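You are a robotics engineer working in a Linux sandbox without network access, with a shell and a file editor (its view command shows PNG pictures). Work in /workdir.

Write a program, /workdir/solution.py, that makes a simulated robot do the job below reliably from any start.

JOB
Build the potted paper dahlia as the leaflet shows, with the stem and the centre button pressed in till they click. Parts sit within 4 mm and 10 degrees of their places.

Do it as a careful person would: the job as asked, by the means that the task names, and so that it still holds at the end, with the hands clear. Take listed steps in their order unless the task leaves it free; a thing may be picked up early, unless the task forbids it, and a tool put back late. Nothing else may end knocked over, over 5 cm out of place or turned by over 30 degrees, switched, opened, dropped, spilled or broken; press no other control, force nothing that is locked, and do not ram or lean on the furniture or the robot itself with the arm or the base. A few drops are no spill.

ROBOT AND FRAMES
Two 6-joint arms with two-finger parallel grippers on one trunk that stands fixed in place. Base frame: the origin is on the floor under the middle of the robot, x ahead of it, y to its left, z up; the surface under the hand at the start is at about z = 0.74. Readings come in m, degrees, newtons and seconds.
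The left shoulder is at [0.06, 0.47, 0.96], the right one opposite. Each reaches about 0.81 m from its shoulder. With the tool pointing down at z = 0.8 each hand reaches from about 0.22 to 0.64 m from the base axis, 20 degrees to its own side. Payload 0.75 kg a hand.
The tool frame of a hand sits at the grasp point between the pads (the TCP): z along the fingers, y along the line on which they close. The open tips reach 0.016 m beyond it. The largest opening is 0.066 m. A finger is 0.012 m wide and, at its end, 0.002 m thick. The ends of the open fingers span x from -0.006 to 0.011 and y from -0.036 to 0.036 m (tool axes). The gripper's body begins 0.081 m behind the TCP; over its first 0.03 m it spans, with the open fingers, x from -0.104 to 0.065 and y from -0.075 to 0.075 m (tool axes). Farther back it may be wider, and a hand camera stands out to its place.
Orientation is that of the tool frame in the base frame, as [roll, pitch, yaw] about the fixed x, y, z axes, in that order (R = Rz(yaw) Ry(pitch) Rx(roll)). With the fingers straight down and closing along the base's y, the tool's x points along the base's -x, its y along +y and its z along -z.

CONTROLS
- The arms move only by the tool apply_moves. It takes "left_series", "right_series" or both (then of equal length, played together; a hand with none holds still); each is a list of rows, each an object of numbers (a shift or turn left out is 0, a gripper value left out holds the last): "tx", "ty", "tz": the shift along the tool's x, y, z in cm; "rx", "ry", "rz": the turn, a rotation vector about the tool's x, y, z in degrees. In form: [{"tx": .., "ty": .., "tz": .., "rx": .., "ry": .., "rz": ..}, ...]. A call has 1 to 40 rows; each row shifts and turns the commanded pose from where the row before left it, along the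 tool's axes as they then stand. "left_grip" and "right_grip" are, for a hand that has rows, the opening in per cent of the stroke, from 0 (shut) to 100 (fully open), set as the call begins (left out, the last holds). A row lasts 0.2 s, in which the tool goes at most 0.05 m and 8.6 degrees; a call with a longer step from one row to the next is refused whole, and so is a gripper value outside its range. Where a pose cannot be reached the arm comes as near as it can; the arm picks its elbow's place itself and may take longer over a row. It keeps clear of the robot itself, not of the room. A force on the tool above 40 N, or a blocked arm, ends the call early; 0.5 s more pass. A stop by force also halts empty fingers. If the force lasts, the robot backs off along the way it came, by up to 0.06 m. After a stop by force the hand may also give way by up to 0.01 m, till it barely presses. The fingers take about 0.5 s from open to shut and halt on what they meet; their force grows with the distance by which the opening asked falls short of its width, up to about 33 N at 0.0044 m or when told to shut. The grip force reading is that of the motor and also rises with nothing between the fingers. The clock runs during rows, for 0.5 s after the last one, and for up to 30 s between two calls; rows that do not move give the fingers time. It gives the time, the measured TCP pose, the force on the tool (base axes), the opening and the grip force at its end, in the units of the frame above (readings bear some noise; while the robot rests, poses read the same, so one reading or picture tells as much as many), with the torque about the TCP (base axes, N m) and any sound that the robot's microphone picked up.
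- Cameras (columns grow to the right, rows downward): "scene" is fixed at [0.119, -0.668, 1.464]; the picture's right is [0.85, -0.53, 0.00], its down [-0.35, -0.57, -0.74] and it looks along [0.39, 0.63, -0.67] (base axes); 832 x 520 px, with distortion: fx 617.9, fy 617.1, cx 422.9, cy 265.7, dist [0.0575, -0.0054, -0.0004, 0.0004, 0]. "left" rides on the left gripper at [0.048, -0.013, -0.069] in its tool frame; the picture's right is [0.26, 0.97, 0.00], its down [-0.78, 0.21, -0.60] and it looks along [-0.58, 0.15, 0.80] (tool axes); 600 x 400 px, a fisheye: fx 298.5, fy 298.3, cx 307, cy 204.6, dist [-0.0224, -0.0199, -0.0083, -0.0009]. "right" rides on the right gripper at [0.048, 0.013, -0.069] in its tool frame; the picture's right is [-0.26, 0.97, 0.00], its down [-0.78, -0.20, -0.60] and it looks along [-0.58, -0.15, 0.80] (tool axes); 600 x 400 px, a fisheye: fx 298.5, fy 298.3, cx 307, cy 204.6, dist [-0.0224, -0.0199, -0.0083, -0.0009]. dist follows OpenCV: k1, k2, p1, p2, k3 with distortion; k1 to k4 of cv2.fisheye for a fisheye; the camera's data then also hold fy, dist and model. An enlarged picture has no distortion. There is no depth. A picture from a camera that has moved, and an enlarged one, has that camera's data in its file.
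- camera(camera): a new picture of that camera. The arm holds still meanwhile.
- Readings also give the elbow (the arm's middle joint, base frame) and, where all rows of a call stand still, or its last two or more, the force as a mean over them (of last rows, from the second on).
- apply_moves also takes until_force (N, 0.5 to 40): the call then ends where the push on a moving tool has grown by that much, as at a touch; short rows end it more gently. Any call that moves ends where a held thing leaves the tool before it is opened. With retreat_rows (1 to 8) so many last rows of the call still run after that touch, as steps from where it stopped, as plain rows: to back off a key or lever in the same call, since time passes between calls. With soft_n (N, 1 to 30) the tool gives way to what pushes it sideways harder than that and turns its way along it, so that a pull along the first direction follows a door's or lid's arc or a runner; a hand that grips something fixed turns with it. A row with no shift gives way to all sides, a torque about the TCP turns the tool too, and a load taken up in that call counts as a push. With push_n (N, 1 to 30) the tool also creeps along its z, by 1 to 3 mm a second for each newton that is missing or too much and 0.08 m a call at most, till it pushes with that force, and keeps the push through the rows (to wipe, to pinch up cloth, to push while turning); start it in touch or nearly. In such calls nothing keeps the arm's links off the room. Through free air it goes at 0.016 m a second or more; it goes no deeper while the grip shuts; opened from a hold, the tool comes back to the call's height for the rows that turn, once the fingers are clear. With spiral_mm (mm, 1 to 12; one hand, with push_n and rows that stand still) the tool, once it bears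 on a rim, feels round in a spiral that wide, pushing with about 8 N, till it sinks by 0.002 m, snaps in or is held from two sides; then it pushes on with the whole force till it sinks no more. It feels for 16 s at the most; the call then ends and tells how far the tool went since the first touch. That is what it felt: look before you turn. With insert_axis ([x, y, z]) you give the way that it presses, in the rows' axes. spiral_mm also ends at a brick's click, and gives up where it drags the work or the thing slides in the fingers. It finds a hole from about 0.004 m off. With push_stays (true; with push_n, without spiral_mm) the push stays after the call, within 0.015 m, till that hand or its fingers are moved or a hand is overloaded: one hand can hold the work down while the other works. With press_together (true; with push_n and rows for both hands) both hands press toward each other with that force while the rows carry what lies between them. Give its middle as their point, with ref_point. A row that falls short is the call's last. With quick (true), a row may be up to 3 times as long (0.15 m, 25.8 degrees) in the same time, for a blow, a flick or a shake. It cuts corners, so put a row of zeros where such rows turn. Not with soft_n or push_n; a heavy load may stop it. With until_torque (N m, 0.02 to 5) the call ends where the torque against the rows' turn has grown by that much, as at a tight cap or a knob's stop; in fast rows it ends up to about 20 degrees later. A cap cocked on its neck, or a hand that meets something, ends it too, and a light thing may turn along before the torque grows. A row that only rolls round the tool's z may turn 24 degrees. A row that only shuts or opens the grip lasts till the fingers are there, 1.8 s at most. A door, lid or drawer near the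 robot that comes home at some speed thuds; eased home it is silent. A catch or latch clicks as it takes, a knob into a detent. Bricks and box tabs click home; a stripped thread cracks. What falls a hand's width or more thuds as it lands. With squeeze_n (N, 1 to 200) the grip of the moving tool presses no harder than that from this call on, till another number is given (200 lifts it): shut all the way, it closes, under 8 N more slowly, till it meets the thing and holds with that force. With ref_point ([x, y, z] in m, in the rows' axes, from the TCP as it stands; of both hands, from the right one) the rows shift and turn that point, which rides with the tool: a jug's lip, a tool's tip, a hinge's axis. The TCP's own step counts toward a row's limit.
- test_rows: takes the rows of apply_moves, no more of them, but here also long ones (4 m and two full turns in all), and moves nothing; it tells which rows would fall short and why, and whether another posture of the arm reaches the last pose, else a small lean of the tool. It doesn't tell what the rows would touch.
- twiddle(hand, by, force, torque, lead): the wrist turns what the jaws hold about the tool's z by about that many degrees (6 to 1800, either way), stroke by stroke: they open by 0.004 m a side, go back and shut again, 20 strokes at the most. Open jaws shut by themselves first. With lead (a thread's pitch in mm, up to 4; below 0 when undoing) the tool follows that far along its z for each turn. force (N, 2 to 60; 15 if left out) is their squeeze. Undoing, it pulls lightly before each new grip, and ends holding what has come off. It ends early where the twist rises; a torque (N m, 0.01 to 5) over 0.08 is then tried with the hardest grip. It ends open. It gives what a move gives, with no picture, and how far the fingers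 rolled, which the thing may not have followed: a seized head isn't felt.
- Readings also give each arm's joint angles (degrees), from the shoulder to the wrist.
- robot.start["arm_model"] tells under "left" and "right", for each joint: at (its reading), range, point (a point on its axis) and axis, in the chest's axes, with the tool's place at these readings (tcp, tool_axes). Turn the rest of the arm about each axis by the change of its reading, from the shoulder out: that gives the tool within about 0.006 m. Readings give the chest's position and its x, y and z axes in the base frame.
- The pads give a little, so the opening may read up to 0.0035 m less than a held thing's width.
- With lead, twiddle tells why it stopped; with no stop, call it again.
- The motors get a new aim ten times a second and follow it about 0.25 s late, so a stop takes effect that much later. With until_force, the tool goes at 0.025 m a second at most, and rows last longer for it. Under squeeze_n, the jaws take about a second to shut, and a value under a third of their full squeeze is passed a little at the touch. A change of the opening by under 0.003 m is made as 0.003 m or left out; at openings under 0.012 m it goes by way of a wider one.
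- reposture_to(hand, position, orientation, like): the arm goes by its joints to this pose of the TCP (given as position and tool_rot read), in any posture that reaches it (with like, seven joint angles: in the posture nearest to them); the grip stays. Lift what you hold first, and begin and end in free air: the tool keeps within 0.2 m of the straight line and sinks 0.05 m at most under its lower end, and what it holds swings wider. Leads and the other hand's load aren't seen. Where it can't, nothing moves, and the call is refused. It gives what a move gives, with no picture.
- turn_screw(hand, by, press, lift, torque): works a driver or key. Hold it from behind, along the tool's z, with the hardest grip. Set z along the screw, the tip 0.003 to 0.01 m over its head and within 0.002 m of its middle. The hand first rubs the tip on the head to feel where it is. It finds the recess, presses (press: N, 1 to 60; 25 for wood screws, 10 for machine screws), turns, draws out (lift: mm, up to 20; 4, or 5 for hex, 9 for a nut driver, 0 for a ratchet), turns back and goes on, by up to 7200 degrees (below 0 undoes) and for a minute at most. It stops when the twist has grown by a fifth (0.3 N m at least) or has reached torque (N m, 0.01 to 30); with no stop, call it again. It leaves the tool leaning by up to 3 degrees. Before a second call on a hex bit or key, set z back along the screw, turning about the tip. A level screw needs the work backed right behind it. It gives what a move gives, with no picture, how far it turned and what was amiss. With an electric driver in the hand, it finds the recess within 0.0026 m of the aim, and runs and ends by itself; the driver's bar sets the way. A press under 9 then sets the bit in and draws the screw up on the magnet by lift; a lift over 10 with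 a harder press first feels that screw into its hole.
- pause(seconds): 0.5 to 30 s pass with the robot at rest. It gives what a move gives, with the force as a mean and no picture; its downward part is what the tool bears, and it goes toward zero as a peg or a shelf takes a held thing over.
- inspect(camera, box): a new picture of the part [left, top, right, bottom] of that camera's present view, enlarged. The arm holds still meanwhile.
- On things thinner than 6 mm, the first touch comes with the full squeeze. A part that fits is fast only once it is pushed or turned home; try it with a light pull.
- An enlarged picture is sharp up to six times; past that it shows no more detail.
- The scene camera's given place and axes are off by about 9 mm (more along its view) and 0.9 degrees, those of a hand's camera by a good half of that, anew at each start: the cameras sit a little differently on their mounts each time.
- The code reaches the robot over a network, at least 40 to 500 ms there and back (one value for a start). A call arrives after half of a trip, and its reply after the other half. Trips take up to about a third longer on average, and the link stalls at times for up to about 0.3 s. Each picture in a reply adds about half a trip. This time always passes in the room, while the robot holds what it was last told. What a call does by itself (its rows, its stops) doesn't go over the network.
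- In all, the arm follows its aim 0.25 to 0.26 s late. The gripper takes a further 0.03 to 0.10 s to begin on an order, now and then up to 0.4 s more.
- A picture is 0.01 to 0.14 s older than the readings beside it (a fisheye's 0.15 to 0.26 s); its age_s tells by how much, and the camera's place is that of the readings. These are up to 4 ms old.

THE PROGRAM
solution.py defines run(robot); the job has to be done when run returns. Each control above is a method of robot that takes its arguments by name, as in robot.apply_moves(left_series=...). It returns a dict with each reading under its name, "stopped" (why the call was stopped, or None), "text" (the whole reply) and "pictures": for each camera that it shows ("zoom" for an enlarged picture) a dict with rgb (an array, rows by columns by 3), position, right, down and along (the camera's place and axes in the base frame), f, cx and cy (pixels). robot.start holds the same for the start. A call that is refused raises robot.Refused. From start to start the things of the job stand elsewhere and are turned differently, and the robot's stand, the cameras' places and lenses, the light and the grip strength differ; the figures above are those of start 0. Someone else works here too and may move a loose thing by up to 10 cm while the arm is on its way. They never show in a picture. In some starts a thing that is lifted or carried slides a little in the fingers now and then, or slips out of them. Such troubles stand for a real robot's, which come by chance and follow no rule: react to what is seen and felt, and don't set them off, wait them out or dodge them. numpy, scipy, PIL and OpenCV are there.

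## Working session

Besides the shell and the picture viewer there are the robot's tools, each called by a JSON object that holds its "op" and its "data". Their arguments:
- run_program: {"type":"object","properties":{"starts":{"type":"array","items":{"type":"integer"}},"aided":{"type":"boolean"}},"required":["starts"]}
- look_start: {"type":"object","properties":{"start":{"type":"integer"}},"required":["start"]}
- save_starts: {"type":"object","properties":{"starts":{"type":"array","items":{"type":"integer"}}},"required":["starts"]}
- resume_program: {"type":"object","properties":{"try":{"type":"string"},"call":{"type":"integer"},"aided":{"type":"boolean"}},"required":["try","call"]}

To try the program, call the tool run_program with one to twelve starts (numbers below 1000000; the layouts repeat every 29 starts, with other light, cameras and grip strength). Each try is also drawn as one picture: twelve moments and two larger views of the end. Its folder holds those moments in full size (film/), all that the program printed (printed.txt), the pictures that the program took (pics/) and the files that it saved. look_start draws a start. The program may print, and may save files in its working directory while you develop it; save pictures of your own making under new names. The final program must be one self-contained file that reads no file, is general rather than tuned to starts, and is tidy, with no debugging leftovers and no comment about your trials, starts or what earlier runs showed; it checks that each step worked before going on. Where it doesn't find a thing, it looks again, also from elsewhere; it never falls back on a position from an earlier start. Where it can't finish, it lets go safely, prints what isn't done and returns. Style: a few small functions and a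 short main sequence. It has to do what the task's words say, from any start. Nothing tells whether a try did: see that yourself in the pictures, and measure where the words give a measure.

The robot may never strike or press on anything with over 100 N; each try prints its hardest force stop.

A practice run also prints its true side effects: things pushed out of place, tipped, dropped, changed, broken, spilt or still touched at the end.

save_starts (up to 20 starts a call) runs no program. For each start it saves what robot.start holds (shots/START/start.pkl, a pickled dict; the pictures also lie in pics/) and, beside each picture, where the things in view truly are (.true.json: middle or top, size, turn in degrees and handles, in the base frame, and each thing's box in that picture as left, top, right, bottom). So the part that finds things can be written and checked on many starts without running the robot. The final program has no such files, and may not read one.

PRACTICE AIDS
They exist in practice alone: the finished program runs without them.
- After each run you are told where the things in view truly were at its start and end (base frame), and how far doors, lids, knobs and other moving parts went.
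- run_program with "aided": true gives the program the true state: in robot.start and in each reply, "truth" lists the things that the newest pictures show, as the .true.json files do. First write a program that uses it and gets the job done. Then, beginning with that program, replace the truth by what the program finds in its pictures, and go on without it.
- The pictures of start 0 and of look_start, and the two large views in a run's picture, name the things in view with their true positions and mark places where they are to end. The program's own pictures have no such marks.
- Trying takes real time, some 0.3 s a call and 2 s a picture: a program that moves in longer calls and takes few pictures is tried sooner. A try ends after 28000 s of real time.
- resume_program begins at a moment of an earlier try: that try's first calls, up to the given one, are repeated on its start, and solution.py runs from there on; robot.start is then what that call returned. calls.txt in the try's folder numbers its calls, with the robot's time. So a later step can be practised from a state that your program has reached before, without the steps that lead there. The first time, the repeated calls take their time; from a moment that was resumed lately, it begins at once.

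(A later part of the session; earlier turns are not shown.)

```bash
cd /workdir && cat src/80_steps.py src/90_main.py
```

```text
# ---------------------------------------------------------------- the stem

STEM_GRIP = frame((-0.004, 0, 0.008))  # from the stem's axis to the fingertips
STEM_TILT, STEM_GRIP_HEIGHT, HOLDER_FLOOR = 64, 0.092, 0.008


def holds(arm, width):
    return -0.006 < arm.reading("finger_gap") - width < 0.003


def stem_stance(bench, point):
    low = np.vstack([bench.fixtures()[:-1], bench.flower(0)[:1], *map(footprint, bench.loose)])
    ways = [way for way in stances(bench.arms[:1], point, [STEM_TILT], low) if not skew_side(way, point)]
    if not ways:
        raise Mishap("the hand has no room for the stem")
    return ways[0]


def find_stem_top(arm, guess, enough):
    view = arm.zoom(guess, 0.03)
    found, shows = find_circles(view, guess, 0.016, (STEM_FLAT,), bright=True)
    dbg_view('top', view, guess=guess, found=found, shows=shows, off=(found - guess) * 1000)
    if shows < enough:
        raise Mishap("the stem's top is not in its place")
    return found


def take_stem(bench):
    """Draws the stem from its holder; gives the arm that has it."""
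    point = bench.holder + (HOLDER_FLOOR + STEM_GRIP_HEIGHT) * UP
    stance = stem_stance(bench, point)
    arm = stance.arm
    bench.go_above(arm, posed(stance, point) @ STEM_GRIP)
    arm.grip(FULL_OPENING)
    find_stem_top(arm, bench.holder + (HOLDER_FLOOR + STEM_LENGTH) * UP, 0.7)
    arm.lower(posed(stance, point + 0.03 * UP) @ STEM_GRIP)
    view = arm.look()
    ends, width, shows = trace_stem(view, point - 0.04 * UP, point + 0.04 * UP, 0.012)
    dbg_view('stem', view, ends=ends, width=width, shows=shows)
    if shows < 0.6:
        raise Mishap("the stem is not in its place")
    low, high = view.eye + (ends - view.eye) * 1.97 * STEM_RADIUS / width
    grasp = posed(stance, low + (high - low) * (point - low)[2] / (high - low)[2]) @ STEM_GRIP
    arm.lower(grasp)
    arm.grip(0.0, squeeze_n=200)
    if not holds(arm, 2 * STEM_RADIUS):
        raise Mishap("the fingers missed the stem")
    arm.origin = grasp
    arm.lift(grasp, 0.1)
    return arm


def sight_stem(bench, watcher, skew):
    """Looks at the hole from one side: which way is sideways, and how far the stem's foot is off and the stem leans that way."""
    azimuth = bearing(bench.pot - shoulder(watcher.hand)) + skew
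    watcher.swing(at_travel(watcher, frame(bench.pot - 0.14 * heading(azimuth), hand_rotation(azimuth, 44))))
    view = watcher.zoom(bench.pot + 0.025 * UP, 0.05)
    hole, round_ = find_circles(view, bench.pot, 0.014, (POT_MOUTH,))
    ends, _, shows = trace_stem(view, hole + 0.034 * UP, hole + 0.074 * UP, 0.014)
    dbg_view('hole', view, hole=hole, round=round_, ends=ends, shows=shows)
    sideways = unit(np.cross(UP, hole - view.eye))
    low, high = (ends - hole) @ sideways
    return (sideways[:2], low - (high - low) / 4, (high - low) / 0.04) if round_ > 0.9 and shows > 0.6 else None


def enter_hole(bench, arm):
    """Sets the held stem into the hole, guided by the other hand's camera; gives the pose for its foot in the hole's mouth, or None."""
    stance, watcher = stem_stance(bench, bench.pot + (STEM_GRIP_HEIGHT - STEM_DEPTH) * UP), bench.other(arm)
    pose = posed(stance, bench.pot + STEM_GRIP_HEIGHT * UP) @ STEM_GRIP
    hold = np.linalg.inv(pose) @ frame(bench.pot)
    bench.rest(watcher)
    arm.swing(raised(pose, 0.06))
    arm.focus = hold[:3, 3]
    arm.lower(raised(pose, 0.026))
    sights = []
    for skew in np.array([30, -30]) * np.sign(watcher.aim[5] * SIDE[watcher.hand]):
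        sight = sight_stem(bench, watcher, skew)
        if sight is None:
            return None
        sights.append((sight[0], sight[0] @ (arm.pose @ hold)[:2, 3] - sight[1], sight[2]))
    sideways, places, leans = map(np.array, zip(*sights))
    hole = np.r_[np.linalg.solve(sideways, places), PLASTER]
    upright = turn(np.degrees(np.cross(np.r_[np.linalg.solve(sideways, leans), 0], UP)))
    pose = frame(hole, upright @ (arm.pose @ hold)[:3, :3]) @ np.linalg.inv(hold)
    dbg('hole', (hole - bench.pot) * 1000, turn_of(upright))
    arm.lift(raised(pose, 0.03), 0.02)
    for height in (0.012, 0.005, -0.002, -0.008):
        miss = arm.lower(raised(pose, height))
    dbg('entry', miss * 1000)
    return frame(miss * (1, 1, 0)) @ pose if miss[2] < 0.004 else None


def plant_stem(bench):
    arm = take_stem(bench)
    for _ in range(4):
        pose = enter_hole(bench, arm)
        if pose is not None:
            break
        arm.lift(arm.pose, 0.06)
        bench.find_pot(bench.other(arm))
    else:
        raise Mishap("the stem does not enter the hole")
    bench.planted, bench.pot, arm.origin, snaps = True, apply(pose, arm.focus), None, arm.snaps
    arm.lower(raised(pose, 0.005 - STEM_DEPTH))
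    if arm.snaps == snaps:
        arm.press(0.016)
    bench.clicked = arm.snaps > snaps
    dbg('planted', bench.clicked, arm.miss(pose) * 1000)
    arm.release(FULL_OPENING)
    bench.rest(bench.other(arm))


def look_at_top(bench, stance):
    """Finds the planted stem with an empty hand, in the posture in which that hand is going to work there."""
    bench.go_above(stance.arm, posed(stance, bench.top))
    stance.arm.grip(0.04)
    bench.pot = np.r_[find_stem_top(stance.arm, bench.top, 1.05)[:2], PLASTER]


def press_home(bench):
    """Presses on the stem or on the button from above, with the fingertips nearly shut."""
    stance = stances(bench.arms, bench.top, THREADING_TILTS, bench.leaflet)[0]
    arm, snaps = stance.arm, stance.arm.snaps
    if bench.built:
        bench.go_above(arm, posed(stance, bench.top))
        arm.grip(0.04)
        view = arm.zoom(bench.top, 0.03)
        top, shows = find_circles(view, bench.top + 0.004 * UP, 0.012, (PARTS["button"].hub,))
        dbg_view('cap', view, guess=bench.top, found=top, shows=shows)
        if shows < 1.0:
            raise Mishap("the button is not on the stem")
        top = top + 0.006 * UP
    else:
        look_at_top(bench, stance)
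        top = bench.top
    arm.grip(0.005 if bench.built else 0.002)
    arm.lower(posed(stance, top + 0.003 * UP))
    arm.press(0.014)
    bench.clicked = arm.snaps > snaps
    dbg('pressed', bench.clicked, (arm.pose[:3, 3] - top) * 1000)
    arm.lift(arm.pose, TRAVEL - arm.pose[2, 3])
    if not bench.clicked:
        raise Mishap("there was no click")


# ---------------------------------------------------------------- the layers

HUB_AHEAD = 0.0025  # of the fingertips' lowest corner, so that it lies well on the pads
SQUEEZE = 6


def measure_hold(arm, part, hold):
    """The pose of a held part's top in the hand, brought up to date by a picture."""
    view = arm.zoom((arm.pose @ hold)[:3, 3], part.hub + 0.008)
    guess = view.hand @ hold
    top, shows = find_hub(view, part, guess[:3, 3], 0.005, 0.005)
    foot, through = find_circles(view, top - (part.height - 0.0006) * UP, 0.003, (BORE,), [top - 0.0006 * UP])
    dbg_view('hold', view, top=top, shows=shows, foot=foot, through=through, moved=(top - guess[:3, 3]) * 1000, at=apply(np.linalg.inv(view.hand), top) * 1000)
    if shows < 1.0:
        raise Mishap("a part is not held as it should be")
    lean = np.cross(guess[:3, 2], unit(top - foot)) if through > 1.25 else np.zeros(3)
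    return np.linalg.inv(view.hand) @ frame(top, turn(np.degrees(lean)) @ guess[:3, :3])


def measure_turn(arm, part, hold):
    """The same for the part's turn."""
    if not part.tips:
        return hold
    view = arm.zoom((arm.pose @ hold)[:3, 3], 0.65 * part.length)
    held = view.hand @ hold
    off = turned_by(view, held[:3, 3], part, bearing(held[:3, 0]))
    dbg_view('petals', view, top=held[:3, 3], turn=bearing(held[:3, 0]), off=off)
    return hold @ frame(rotation=about_z(off))


def find_again(arm, thing):
    """The middle of a part's top, from just above it."""
    part = PARTS[thing.name]
    view = arm.zoom(thing.position, part.hub + 0.015)
    top, shows = find_hub(view, part, thing.position, 0.008, 0.004, thing.lean)
    dbg_view('hover', view, name=thing.name, top=top, shows=shows, off=(top - thing.position) * 1000)
    if shows < (1.0 if askew(thing) else 1.3):
        raise Mishap(f"the {thing.name} is not in its place")
    return top


def opening_for(part):
    return 2.2 * part.hub + 0.006


def grasp_hub(bench, thing, stance):
    """Shuts the fingers on a part's hub; gives the pose of its top in the hand, with x toward a tip."""
    arm, part, bench.handled = stance.arm, PARTS[thing.name], thing.name
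    grasp = posed(stance, pinch_point(thing))
    bench.go_above(arm, grasp)
    arm.grip(opening_for(part) + 0.011 * apart(thing.lean[:, 2], (0, 0)))
    arm.lower(raised(grasp, 0.026), shake=True)
    if not lying(thing):
        thing = thing._replace(position=find_again(arm, thing))
        grasp = posed(stance, pinch_point(thing) - HUB_AHEAD * thing.lean @ heading(stance.azimuth))
    arm.lower(grasp, shake=True)
    arm.grip(0.0, squeeze_n=SQUEEZE)
    dbg('gripped', arm.reading('finger_gap'), (arm.pose - grasp)[:3, 3] * 1000)
    if not (holds(arm, 2 * part.hub) or lying(thing) and holds(arm, part.height)):
        raise Mishap(f"the fingers missed the {thing.name}")
    arm.origin = grasp
    return np.linalg.inv(arm.pose) @ frame(thing.position, thing.lean @ about_z(thing.turn))


def take(bench, thing, stance):
    """Takes a loose part and lifts it clear; gives the pose of its top in the hand."""
    arm, part, shift = stance.arm, PARTS[thing.name], bench.way_out(thing, bench.layers)
    hold = grasp_hub(bench, thing, stance)
    if shift.any():
        arm.lift(arm.origin, 0.015)
        arm.origin = frame(shift) @ arm.origin
        arm.step(raised(arm.origin, 0.025))
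    if not askew(thing):
        arm.lift(arm.origin, 0.04)
        hold = measure_turn(arm, part, measure_hold(arm, part, hold))
    arm.lift(arm.origin, TRAVEL - arm.origin[2, 3])
    return hold


def put_down(bench, arm, pose):
    opening = arm.reading("finger_gap") + 0.006
    bench.go_above(arm, pose)
    arm.lower(pose)
    arm.release(opening)


def relocate(bench, thing, ways=None):
    """Moves a part to where it is handier; tells whether there is a way to do that."""
    part, plan = PARTS[thing.name], bench.better_place(thing, bench.ways_to(thing, TILTS, bench.layers) if ways is None else ways)
    if plan:
        taking, dropping, moved = plan
        dbg('=== relocate', thing.name, taking.arm.hand, *taking[2:4], taking.strain, moved.position, *dropping[2:4])
        hold = take(bench, thing, taking)
        pose = posed(dropping, pinch_point(moved))
        top, foot = apply(pose @ hold, [(0, 0, 0), -part.height * UP])
        pose = raised(pose, TABLE + part.hub * apart(top, foot) / part.height - min(top[2], foot[2]))
        put_down(bench, taking.arm, pose)
        moved = moved._replace(position=(pose @ hold)[:3, 3], turn=bearing((pose @ hold)[:3, 0]))
        bench.loose, bench.handled = [moved if t is thing else t for t in bench.loose], None
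    return plan is not None


def lay_straight(bench, thing):
    """A sleeve that can't be stood up where it lies is shifted first."""
    if lying(thing):
        return any(relocate(bench, end) for end in both_ends(thing)) or relocate(bench, thing, bench.ways_to_shift(thing))
    return relocate(bench, thing)


def take_stock(bench):
    """Surveys the table, and lays parts that have fallen askew in free places, the uppermost first."""
    for _ in range(6):
        bench.survey()
        if "large leaves" not in bench.built:
            bench.choose_turn()
        thing = max(filter(askew, bench.loose), key=lambda t: t.position[2] - PARTS[t.name].height, default=None)
        if thing is None:
            return
        if not lay_straight(bench, thing):
            break
    raise Mishap(f"the {thing.name} can't be laid straight")


def make_room(bench):
    for thing in bench.loose:
        if bench.hemmed_in(thing):
            relocate(bench, thing)


def threading_turn(bench, arm, part, hold, stance):
    """The turn for a held part that is right for the flower and nearest to the planned stance."""
    planned = bearing((posed(stance, bench.pot) @ hold)[:3, 0])
    turns = bench.turn + part.turn + np.arange(0, 360, period(part)) if part.tips else planned + np.arange(-30, 31, 10)
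    top = bench.release_point(len(bench.built)) + (part.height - part.pinch) * UP
    scores = {right + off: strain(arm, frame(top, about_z(right + off)) @ np.linalg.inv(hold), bench.leaflet, 0.4 * SLACK)
              + abs(wrap(right - planned)) / 60 + abs(off) / 3 for right in turns for off in (0, -2, 2, -4, 4)}
    dbg('turn', planned, min(scores, key=scores.get), min(scores.values()))
    if min(scores.values()) == np.inf:
        raise Mishap("the part lies turned too far in the fingers")
    return min(scores, key=scores.get)


def enter_bore(bench, arm, part, hold, pose):
    """Sets a held part on the stem's tip; gives the hand's pose for the part's foot level with the tip, and the hold."""
    for _ in range(4):
        arm.lower(raised(pose, 0.011))
        hold = measure_hold(arm, part, hold)
        arm.focus = apply(hold, -part.height * UP)
        pose = frame(bench.top - apply(pose, arm.focus)) @ pose
        arm.lower(raised(pose, 0.002))
        miss = arm.lower(raised(pose, -0.006))
        dbg('entry', miss * 1000)
        if miss[2] < 0.0033:
            return pose, hold
        arm.lift(pose, 0.028)
    raise Mishap("a part does not go on the stem")


def seated_turn(bench, arm, part):
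    """How far the top layer is turned from the leaflet's turn."""
    top = np.r_[bench.top[:2], bench.stack]
    arm.grip(FULL_OPENING)
    view = arm.zoom(top, 0.6 * part.length)
    off = wrap(turned_by(view, top, part, bench.turn + part.turn), period(part))
    dbg_view('seated', view, top=top, name=bench.built[-1], turn=bench.turn + part.turn, off=off)
    return off


def turn_layer(bench, arm, part, angle):
    """Takes the top layer by its hub again and turns it on the stem; from the side if it lies too far below the stem's top."""
    point = np.r_[bench.top[:2], bench.stack - part.height + part.pinch + 0.002]
    deep = point[2] < STEM_TOP - GUIDED - 0.005
    ways = stances([arm], point, (55, 62) if deep else THREADING_TILTS, np.vstack([bench.fixtures(), *map(footprint, bench.loose)]))
    if ways:
        start, end = (posed(ways[0]._replace(azimuth=ways[0].azimuth + share * angle), point) for share in (-0.5, 0.5))
        arm.swing(at_travel(arm, start))
        arm.grip(opening_for(part) + 0.006 * deep)
        arm.lower(start, shake=True)
        arm.grip(0.0, squeeze_n=SQUEEZE)
        for pose in (start, end, end):
            arm.step(raised(pose, 0.001))
        dbg('turned', ways[0][2:4], arm.reading('finger_gap'), arm.miss(end) * 1000)
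        arm.release(2 * part.hub + 0.01)


def check_turn(bench, stance):
    """The large leaves set the flower's turn as they have come to lie; any other layer that is off is turned right."""
    part = PARTS[bench.built[-1] if bench.built else "pot"]
    for _ in range(4 if part.tips else 0):
        off = seated_turn(bench, stance.arm, part)
        if part is PARTS["large leaves"]:
            bench.turn += off
        if part is PARTS["large leaves"] or abs(off) < 5:
            break
        turn_layer(bench, stance.arm, part, -off)
        look_at_top(bench, stance)


def check_on_stem(arm, part, hold):
    view = arm.zoom((arm.pose @ hold)[:3, 3], part.hub + 0.008)
    found, shows = find_circles(view, np.r_[(view.hand @ hold)[:2, 3], STEM_TOP], 0.002, (STEM_FLAT,), bright=True)
    dbg_view('in', view, top=found, shows=shows)
    if shows < 0.8:
        raise Mishap("the stem does not show in the bore")


def thread(bench, thing, taking, putting):
    """Puts a part on the stem as the next layer."""
    arm, part = taking.arm, PARTS[thing.name]
    dbg('=== thread', thing.name, arm.hand, *taking[2:4], *putting[2:4], taking.strain, putting.strain)
    look_at_top(bench, putting)
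    check_turn(bench, putting)
    hold = take(bench, thing, taking)
    pose = frame(bench.top + part.height * UP, about_z(threading_turn(bench, arm, part, hold, putting))) @ np.linalg.inv(hold)
    bench.offered = True
    bench.go_above(arm, pose)
    pose, hold = enter_bore(bench, arm, part, hold, pose)
    snaps, depth = arm.snaps, STEM_TOP + part.pinch - bench.release_point(len(bench.built))[2]
    if thing.name != "button":
        arm.lower(raised(pose, -part.height))
        check_on_stem(arm, part, hold)
    bench.count_in(thing.name)
    bench.loose, arm.origin = [t for t in bench.loose if t is not thing], None
    if thing.name == "button":
        arm.grip(0.0, squeeze_n=200)
        arm.press(0.012)
        bench.clicked = arm.snaps > snaps
    else:
        arm.lower(raised(pose, -depth))
    dbg('release', bench.clicked, wrap(bearing((arm.pose @ hold)[:3, 0]) - bench.turn - part.turn, period(part)) if part.tips else 0, arm.miss(raised(pose, -depth)) * 1000)
    arm.release(2 * part.hub + 0.01)


def add_layer(bench):
    thing, route = bench.next_part()
    if route:
        thread(bench, thing, *route[1:])
    elif not relocate(bench, thing):
        raise Mishap(f"there is no way to the {thing.name}")


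# ---------------------------------------------------------------- the job

MISHAPS = 12  # how many are put up with


def clear_hands(bench):
    """Puts back whatever a hand still holds and takes both hands out of the way."""
    for arm in sorted(bench.arms, key=lambda arm: arm.pose[2, 3]):
        arm.reset(arm.joints)
        arm.focus = np.zeros(3)
        if arm.origin is not None and arm.reading("finger_gap") > 0.004:
            arm.lift(arm.pose, TRAVEL - arm.pose[2, 3])
            put_down(bench, arm, arm.origin)
        elif arm.origin is not None or arm.pose[2, 3] < TRAVEL - 0.012:
            arm.release(arm.reading("finger_gap") + 0.006)
    for arm in bench.arms:
        bench.rest(arm)


def build(bench):
    """Carries on from whatever is done already."""
    take_stock(bench)
    dbg_state(bench, 'surveyed')
    if not bench.planted:
        make_room(bench)
        plant_stem(bench)
        dbg_state(bench, 'planted')
    if not bench.clicked:
        press_home(bench)
    make_room(bench)
    while bench.built != ORDER:
        add_layer(bench)
        dbg_state(bench, str(len(bench.built)))
    if not bench.clicked:
        press_home(bench)


def run(robot):
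    bench = Bench(robot)
    for attempt in range(MISHAPS + 2):
        try:
            clear_hands(bench)
            if bench.finished or attempt >= MISHAPS:
                break
            build(bench)
        except (Mishap, robot.Refused) as mishap:
            print(f"Starting over, because {mishap}.")
            dbg('MISHAP', mishap)
    missing = ["the stem"] * (not bench.planted) + ORDER[len(bench.built):] + ["the last click"] * (not bench.clicked)
    print("The dahlia is built." if bench.finished else f"Not done: {', '.join(missing)}.")
```

```bash
cd /workdir && cat src/70_bench.py src/50_calibrate.py src/20_view.py
```

```text
# ---------------------------------------------------------------- what is where, and which way to take it

# x, y (to the hand's own side), z, skew and tilt of the poses from which the table is surveyed
LOOKOUTS = [(0.30, 0.14, 1.03, -20, 26), (0.38, 0.30, 1.06, -55, 42), (0.55, 0.28, 1.03, -25, 32), (0.45, 0.08, 1.04, -45, 40),
            (0.32, 0.12, 1.03, 60, 24), (0.36, 0.02, 1.06, 25, 44), (0.53, 0.12, 1.03, 50, 30), (0.48, 0.28, 1.03, 20, 40),
            (0.28, 0.28, 1.03, 35, 35)]
THREADING_TILTS = (30, 35, 26, 40, 21)
TILTS = (*THREADING_TILTS, 44, 14)
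SIDEWAYS_TILTS = (-47, -53, -60, -70)
GUIDED = 0.074  # how far a hand can go down the stem before its camera comes near the top


def perch(arm, x, y, z, skew, tilt):
    point = np.array([x, -SIDE[arm.hand] * y, z])
    return frame(point, hand_rotation(bearing(point - shoulder(arm.hand)) - SIDE[arm.hand] * skew, tilt))


def resting(arm):
    return perch(arm, 0.25, 0.42, 1.05, -25 if arm.aim[5] > 0 else 25, 20)


class Bench:
    """The robot's arms and all that is known of the table."""

    def __init__(self, robot):
        self.arms = [Arm(robot, hand) for hand in SIDE]
        self.loose, self.built, self.views = [], [], []
        self.pot = self.holder = self.leaflet = self.table = self.turn = None
        self.planted = self.clicked = False
        self.handled, self.offered = None, False  # the name of the part that was taken last, and whether it has got to the stem
        for arm in self.arms:
            arm.reset(arm.reach(resting(arm)))

    def rest(self, arm):
        if apart(arm.pose[:3, 3], resting(arm)[:3, 3]) > 0.03:
            if arm.pose[2, 3] < TRAVEL - 0.012:
                arm.lift(arm.pose, TRAVEL - arm.pose[2, 3])
            arm.swing(resting(arm))

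    def go_above(self, arm, pose):
        self.rest(self.other(arm))
        arm.swing(at_travel(arm, pose))

    def find_pot(self, arm):
        """Looks for the pot with one hand."""
        seen = []
        for lookout in (LOOKOUTS[0], LOOKOUTS[4], LOOKOUTS[8]):
            arm.swing(perch(arm, *lookout))
            seen += sightings(arm.look())
        self.pot = next((thing.position for thing in gather(seen) if thing.name == "pot"), self.pot)

    def other(self, arm):
        return self.arms[arm is self.arms[0]]

    def survey(self):
        """Looks at the table from all sides and finds everything anew; the first time it also calibrates the arms."""
        shots = []
        for arm in self.arms:
            arm.grip(FULL_OPENING)
            for lookout in LOOKOUTS:
                arm.swing(perch(arm, *lookout))
                shots.append((arm, arm.robot.camera(camera=arm.hand)["pictures"][arm.hand]))
            self.rest(arm)
        if not self.views:
            calibrate(self.arms, shots)
        self.views = [arm.view_of(picture) for arm, picture in shots]
        dbg_views('survey', self.views)
        things = [thing for thing in gather([s for view in self.views for s in sightings(view)]) if thing.votes > 2]
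        if self.leaflet is None:
            self.leaflet, self.table = leaflet_columns(self.views), table_outline(self.views)
        if self.planted:
            stem = find_upright_stem(self.views, self.pot, 0.16, [max(self.stack, STEM_TOP - 0.06) + 0.004, STEM_TOP - 0.004])
            self.pot = self.pot if stem is None else np.r_[stem[1, :2], PLASTER]
        else:
            self.pot = next((thing.position for thing in things if thing.name == "pot"), None)
            stem = find_upright_stem(self.views, np.array([0.5, 0.05]), 0.4, TABLE + np.array([0.07, 0.12, 0.17, 0.21]))
            self.holder = None if stem is None else np.r_[stem[1, :2], TABLE]
        dbg('survey', self.pot, self.holder, *[f'\n   {t.name} {t.position * 1000} {t.turn:.0f} {t.votes}' for t in things])
        if self.holder is None or self.pot is None:
            raise Mishap("the stem or the pot is not to be seen")
        self.find_parts(things)

    def find_parts(self, things):
        """Lists the parts that are still wanted. One that shows badly, or may have fallen, is sought by its hub."""
        wanted, self.loose = ORDER[len(self.built):], []
        seen = [thing for name in set(wanted) for thing in [t for t in things if t.name == name][:wanted.count(name)]]
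        for thing in seen:
            if thing.name == "sleeve":
                thing = toppled(self.views, thing) or thing
            elif thing.name == self.handled:
                thing = leaning(self.views, thing.name, thing.position)
            if thing and all(apart(middle_of(thing), middle_of(other)) > 0.008 for other in self.loose):
                self.loose.append(thing)
        hubs = self.stray_hubs() if self.lost else []
        for misfit, name, index in sorted((tone_misfit(self.views, hub, name), name, index) for name in set(self.lost) for index, hub in enumerate(hubs)):
            if misfit < 0.25 and name in self.lost and all(np.linalg.norm(t.position - hubs[index]) > 0.008 for t in self.loose):
                self.loose.extend(filter(None, [leaning(self.views, name, hubs[index])]))
        self.loose.extend(t for t in seen if t.name in self.lost and t.name != "sleeve")
        if self.offered and self.handled in self.lost and tone_misfit(self.views, self.seat, self.handled) < 0.35:
            self.count_in(self.handled)
        dbg('parts', 'lost', self.lost, 'built', len(self.built), [(t.name, t.position * 1000, turn_of(t.lean)) for t in self.loose if askew(t)])
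        self.offered = False

    def stray_hubs(self):
        """Round things on the table and on the flower, apart from the holes of the pot and the holder."""
        hubs = round_things(self.views, np.array([0.45, 0.06]), 0.4, TABLE + np.arange(0.009, 0.05, 0.005))
        hubs += round_things(self.views, self.pot, 0.11, np.arange(SOIL + 0.004, self.stack + 0.04, 0.005))
        return [hub for hub in hubs if apart(hub, np.array([self.pot, self.holder])).min() > 0.01 and self.inside(hub) > -0.005]

    def count_in(self, name):
        self.built, self.handled, self.offered = [*self.built, name], None, False
        self.clicked = self.clicked and name != "button"

    @property
    def lost(self):
        return list((Counter(ORDER[len(self.built):]) - Counter(thing.name for thing in self.loose)).elements())

    @property
    def seat(self):
        """Where the next layer's top belongs."""
        return np.r_[self.pot[:2], self.stack + PARTS[ORDER[len(self.built)]].height]

    @property
    def top(self):
        return np.r_[self.pot[:2], STEM_TOP]

    @property
    def stack(self):
        return SOIL + sum(PARTS[name].height for name in self.built)

    def fixtures(self):
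        stem = [] if self.planted else [[*self.holder[:2], 0.008, TABLE + 0.23]]
        return np.vstack([self.leaflet, [*self.holder[:2], 0.04, TABLE + 0.037], *stem])

    def flower(self, layers):
        """The pot and the stem with so many layers, as upright columns."""
        columns, top = [[*self.pot[:2], 0.046, TABLE + 0.05], [*self.pot[:2], 0.008, STEM_TOP]], SOIL
        for name in ORDER[:layers]:
            top += PARTS[name].height
            columns.extend(footprint(Thing(name, np.r_[self.pot[:2], top], self.turn + PARTS[name].turn, 0)))
        return np.array(columns)

    @property
    def finished(self):
        return self.clicked and self.built == ORDER

    @property
    def layers(self):
        return len(self.built) if self.planted else None

    def obstacles(self, thing, layers):
        """All but this part that stands about with so many layers on the stem, or with the stem still in its holder."""
        others = [footprint(t) for t in self.loose if t.name in ORDER[layers:] and apart(middle_of(t), middle_of(thing)) > 0.001]
        if layers is None:
            return np.vstack([self.fixtures(), self.flower(0)[:1], *others])
        return np.vstack([self.fixtures()[:len(self.leaflet) + 1], self.flower(layers), *others])

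    def ways_to(self, thing, tilts, layers):
        """Stances to take a loose part."""
        return stances(self.arms, pinch_point(thing), SIDEWAYS_TILTS if lying(thing) else tilts, self.obstacles(thing, layers), thing.lean)

    def ways_to_shift(self, thing):
        """Stances to take a lying sleeve without standing it up, best by its flanks or by its ends."""
        ways = stances(self.arms, pinch_point(thing), (*TILTS, 1), self.obstacles(thing, self.layers))
        ways = [way._replace(strain=way.strain + abs(wrap(way.azimuth - bearing(thing.lean[:, 2]), 90)) / 12) for way in ways]
        return sorted(ways, key=lambda way: way.strain)

    def way_out(self, thing, layers):
        """The shift that gets a part out from under the flower."""
        outward, flower = heading(bearing(thing.position - self.pot)), self.flower(layers or 0)[2:]
        shift = np.zeros(3)
        while overlap(footprint(thing._replace(position=thing.position + shift)), flower[flower[:, 3] > thing.position[2]], 0.003):
            shift = shift + 0.005 * outward
        return shift

    def release_point(self, layer):
        """Where the fingertips let go of a layer."""
        seat = SOIL + sum(PARTS[name].height for name in ORDER[:layer])
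        return np.r_[self.pot[:2], max(seat + PARTS[ORDER[layer]].pinch + 0.003, STEM_TOP - GUIDED)]

    def route(self, thing, layer):
        """The best pair of stances to take a part and to thread it as that layer, turned as the leaflet shows; None if there is none."""
        if askew(thing) or self.way_out(thing, layer).any():
            return None
        part, point = PARTS[thing.name], self.release_point(layer)
        puts = stances(self.arms, point, THREADING_TILTS, self.leaflet)
        routes = []
        for take in self.ways_to(thing, THREADING_TILTS, layer):
            for put in puts:
                off = wrap(thing.turn + put.azimuth - take.azimuth - self.turn - part.turn, period(part)) if part.tips else 0.0
                if put.arm is take.arm and put.tilt == take.tilt and abs(off) < 1.6 and take.strain + put.strain < TIGHT:
                    roll = skew_side(take, thing.position) != skew_side(put, point)
                    routes.append((take.strain + put.strain + 1.5 * roll, take, put))
        return min(routes, key=lambda route: route[0], default=None)

    def next_part(self):
        """The loose part that goes on next, with its route."""
        layer = len(self.built)
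        choices = [(thing, self.route(thing, layer)) for thing in self.loose if thing.name == ORDER[layer]]
        if not choices:
            raise Mishap(f"the {ORDER[layer]} is not to be seen")
        return min(choices, key=lambda choice: choice[1][0] if choice[1] else np.inf)

    def choose_turn(self):
        """Turns the flower so that both pairs of leaves are easy to put on, and else as the leaflet does."""
        scores = {}
        for self.turn in range(0, 180, 15):
            routes = [self.route(thing, ORDER.index(thing.name)) for thing in self.loose if PARTS[thing.name].tips == 2]
            scores[self.turn] = sum(route[0] if route else 10.0 for route in routes) + abs(self.turn - 90) / 200
        self.turn = min(scores, key=scores.get)

    def hemmed_in(self, thing):
        """Whether the growing flower would leave the hands no room at a part."""
        layer = last_layer(thing.name)
        return self.way_out(thing, layer).any() or all(way.strain >= TIGHT for way in self.ways_to(thing, TILTS, layer))

    def inside(self, spot):
        """How far a spot is from the table's edge."""
        return cv2.pointPolygonTest(self.table, spot[:2].tolist(), True)

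    def has_room(self, spot, radius, obstacles):
        return self.inside(spot) > max(0.7 * radius, 0.03) and not overlap(np.array([[*spot[:2], radius]]), obstacles, 0.012)

    def free_spots(self, thing, arm):
        """Places on the table for a part's top, best first: near to where it is and to the arms, and not too near to the pot."""
        part, obstacles = PARTS[thing.name], self.obstacles(thing, self.layers)
        threaders = [put.arm for put in stances(self.arms, self.release_point(last_layer(thing.name)), THREADING_TILTS, self.leaflet)[:1]]
        spots = np.array(list(product(np.arange(0.235, 0.6, 0.025), np.arange(-0.3, 0.41, 0.025), [TABLE + part.height])))
        costs = apart(spots, thing.position) + 3 * np.maximum(0.19 - apart(spots, self.pot), 0)
        costs += sum(5 * np.maximum(apart(spots, shoulder(each.hand)) - 0.57, 0) for each in [arm, *threaders])
        return [spot for spot in spots[np.argsort(costs)] if self.has_room(spot, max(part.width / 2, 0.016), obstacles)]

    def better_place(self, thing, ways):
        """One of these stances to take a part, one to put it down where it is handier, and the part as it lies there; None if there are none."""
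        obstacles, takes = self.obstacles(thing, self.layers), {(way.arm, way.tilt): way for way in ways[::-1]}
        for take in sorted(takes.values(), key=lambda way: way.strain)[:3]:
            shifted = lying(thing) and take.tilt > 0
            for spot in self.free_spots(thing, take.arm)[:25]:
                tilts = take.tilt + np.array([0] if take.tilt > 0 else [0, 10, 18])
                drops = stances([take.arm], pinch_point(Thing(thing.name, spot, 0.0)), tilts, obstacles)
                for drop in drops[:24:4] if shifted or PARTS[thing.name].tips == 2 else drops[:1]:
                    swung = drop.azimuth - take.azimuth
                    moved = Thing(thing.name, spot, thing.turn + swung, 0, about_z(swung) @ thing.lean @ about_z(-swung) if shifted else LEVEL)
                    if drop.strain < TIGHT and not overlap(footprint(moved), obstacles, 0.008) and self.handy(moved):
                        return take, drop, moved
        return None

    def handy(self, thing):
        """Whether a part has a route to the stem, or if it lies on its side, whether it can be stood up."""
        if lying(thing):
            return any(way.strain < 0.5 * TIGHT for end in both_ends(thing) for way in self.ways_to(end, TILTS, self.layers))
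        return self.route(thing, last_layer(thing.name)) is not None


# ---------------------------------------------------------------- self-calibration

# likely errors of the joints' zeros, the arm's foot (shift, turn) and the camera's mount (shift, turn)
ERROR_SPREAD = np.repeat([1.0, 3.0, 0.008, 0.5, 0.004, 0.5], 3)
FINGERTIPS = np.array([[0.008, -0.0335, 0.016], [0.008, 0.0335, 0.016]])


def set_errors(arm, errors):
    errors = errors * ERROR_SPREAD
    foot = frame(shoulder(arm.hand))
    arm.offsets = errors[:6]
    arm.base = foot @ frame(errors[6:9], turn(errors[9:12])) @ np.linalg.inv(foot)
    arm.mount = frame(errors[12:15], turn(errors[15:18]))


def calibrate(arms, shots):
    """Adjusts the arms' errors until the pictures agree on where the parts lie; gives the misfit in pixels."""
    seen = [(index, s) for index, (arm, picture) in enumerate(shots) for s in sightings(arm.view_of(picture)) if s.whole and s.name != "sleeve"]
    names = sorted({s.name for _, s in seen})
    places = np.array([np.median([s.position for _, s in seen if s.name == name], axis=0) for name in names])
    seen = [(index, s) for index, s in seen if apart(s.position, places[names.index(s.name)]) < 0.08]
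    which_shot, which_place = np.array([(index, names.index(s.name)) for index, s in seen]).T
    rays = np.array([unit(s.position - s.view.eye) @ s.view.pose[:3, :3] for _, s in seen])
    postures = [(arm, arm.joints_in(picture)) for arm, picture in shots]
    tip_rays = [fingertip_rays(arm, [picture for owner, picture in shots if owner is arm]) for arm in arms]
    count = len(arms) * len(ERROR_SPREAD)

    def misfits(x):
        for arm, errors in zip(arms, np.split(x[:count], len(arms))):
            set_errors(arm, errors)
        poses = np.array([arm.camera_at(joints) for arm, joints in postures])[which_shot]
        points = places + np.pad(x[count:].reshape(-1, 2), ((0, 0), (0, 1))) * 0.01
        parts = np.einsum("ni,nij->nj", unit(points[which_place] - poses[:, :3, 3]), poses[:, :3, :3]) - rays
        tips = [unit(apply(np.linalg.inv(arm.mount @ arm.camera), FINGERTIPS)) - tip for arm, tip in zip(arms, tip_rays)]
        return 300 * np.vstack([parts, *tips])

    x = np.zeros(count + 2 * len(names))
    for scale in (10.0, 3.0, 1.2, 1.2):
        weights = 1 / np.hypot(1, np.linalg.norm(misfits(x), axis=1, keepdims=True) / scale)
        x = least_squares(lambda y: np.r_[(misfits(y) * weights).ravel(), 0.6 * y[:count]], x, max_nfev=4).x
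    dbg('calibration', np.median(np.linalg.norm(misfits(x), axis=1)))
    return np.median(np.linalg.norm(misfits(x), axis=1))


def fingertip_rays(arm, pictures):
    """Rays, in the camera's axes, to the upper corners of the open fingers, which alone stay dark in all pictures."""
    view = View(pictures[0], arm.camera)
    brightest = np.max([p["rgb"][..., 1] / np.percentile(p["rgb"][..., 1], 90) for p in pictures], axis=0).astype(np.float32)
    rays = []
    for tip in FINGERTIPS:
        middle = view.project(tip)
        outward = unit(view.project(tip + (0.001, -0.001 * np.sign(tip[1]) * 0.6, 0.001)) - middle)
        pixels = plan_grid(np.r_[middle, 0], 45, 0.25)[..., :2].astype(np.float32)
        patch = cv2.remap(brightest, pixels[..., 0], pixels[..., 1], cv2.INTER_CUBIC)
        finger = max(outlines(patch < 0.55, 3), key=cv2.contourArea)[:, 0]
        corner = finger[np.argsort(finger @ outward)[-5:]]
        rays.append(view.ray(pixels[corner[:, 1], corner[:, 0]].mean(axis=0)) @ arm.camera[:3, :3])
    return np.array(rays)
# ---------------------------------------------------------------- pictures

class View:
    """A picture with its camera's lens and pose, and the pose of the hand that took it."""

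    def __init__(self, picture, pose=None, hand=None):
        self.rgb, self.hand = picture["rgb"], hand
        left, _, right = np.linalg.svd(np.array([picture["right"], picture["down"], picture["along"]]).T)
        self.pose = frame(picture["position"], left @ right) if pose is None else pose
        self.focal = np.array([picture["f"], picture.get("fy", picture["f"])])
        self.middle = np.array([picture["cx"], picture["cy"]])
        self.fisheye = np.asarray(picture["dist"]) if picture.get("model") == "fisheye" else None

    @property
    def eye(self):
        return self.pose[:3, 3]

    def project(self, points):
        local = (np.asarray(points) - self.eye) @ self.pose[:3, :3]
        if self.fisheye is None:
            return local[..., :2] / np.maximum(local[..., 2:], 1e-6) * self.focal + self.middle
        radius = np.linalg.norm(local[..., :2], axis=-1, keepdims=True) + 1e-12
        angle = np.minimum(np.arctan2(radius, local[..., 2:]), 1.2)
        return local[..., :2] / radius * self._bent(angle) * self.focal + self.middle

    def ray(self, pixels):
        flat = (np.asarray(pixels, float) - self.middle) / self.focal
        radius = np.linalg.norm(flat, axis=-1, keepdims=True) + 1e-12
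        angle = np.arctan(radius) if self.fisheye is None else radius.copy()
        for _ in range(0 if self.fisheye is None else 12):
            angle += radius - self._bent(angle)
        return np.concatenate([flat / radius * np.sin(angle), np.cos(angle)], -1) @ self.pose[:3, :3].T

    def sample(self, points):
        """Colours at a two-dimensional array of points; black outside the picture."""
        pixels = self.project(points).astype(np.float32)
        return cv2.remap(self.rgb.astype(np.float32), pixels[..., 0], pixels[..., 1], cv2.INTER_LINEAR)

    def tone_at(self, points, blur=0.8):
        """Tones relative to the table's at a two-dimensional array of points."""
        return tones(cv2.GaussianBlur(self.sample(points), (0, 0), blur)) - wood_tone(tones(self.rgb[::3, ::3]))

    def _bent(self, angle):
        return angle * (1 + angle ** 2 * np.polyval(self.fisheye[::-1], angle ** 2))


def plan_grid(middle, reach, step, lean=LEVEL):
    """A grid of points round the middle; if it is level, rows run along y and columns along x."""
    offsets = np.arange(-round(reach / step), round(reach / step) + 1) * step
    return middle + offsets[:, None] * lean[:, 0] + offsets[:, None, None] * lean[:, 1]


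def tones(rgb):
    """Logarithms of red over green, green over blue, and green."""
    logs = np.log(rgb + 4.0)
    return np.stack([logs[..., 0] - logs[..., 1], logs[..., 1] - logs[..., 2], logs[..., 1]], -1)


def wood_tone(tone):
    """The tone of the table, which is most of what is bright and yellowish."""
    flat = tone.reshape(-1, 3)
    flat = flat[(flat[:, 0] > 0) & (flat[:, 0] < 0.4) & (flat[:, 1] > 0.17) & (flat[:, 1] < 0.65) & (flat[:, 2] > 4.1)]
    if len(flat) < 200:
        return np.array([0.18, 0.34, 5.15])
    return np.median(flat[flat[:, 2] > np.percentile(flat[:, 2], 85) - 0.6], axis=0)
```

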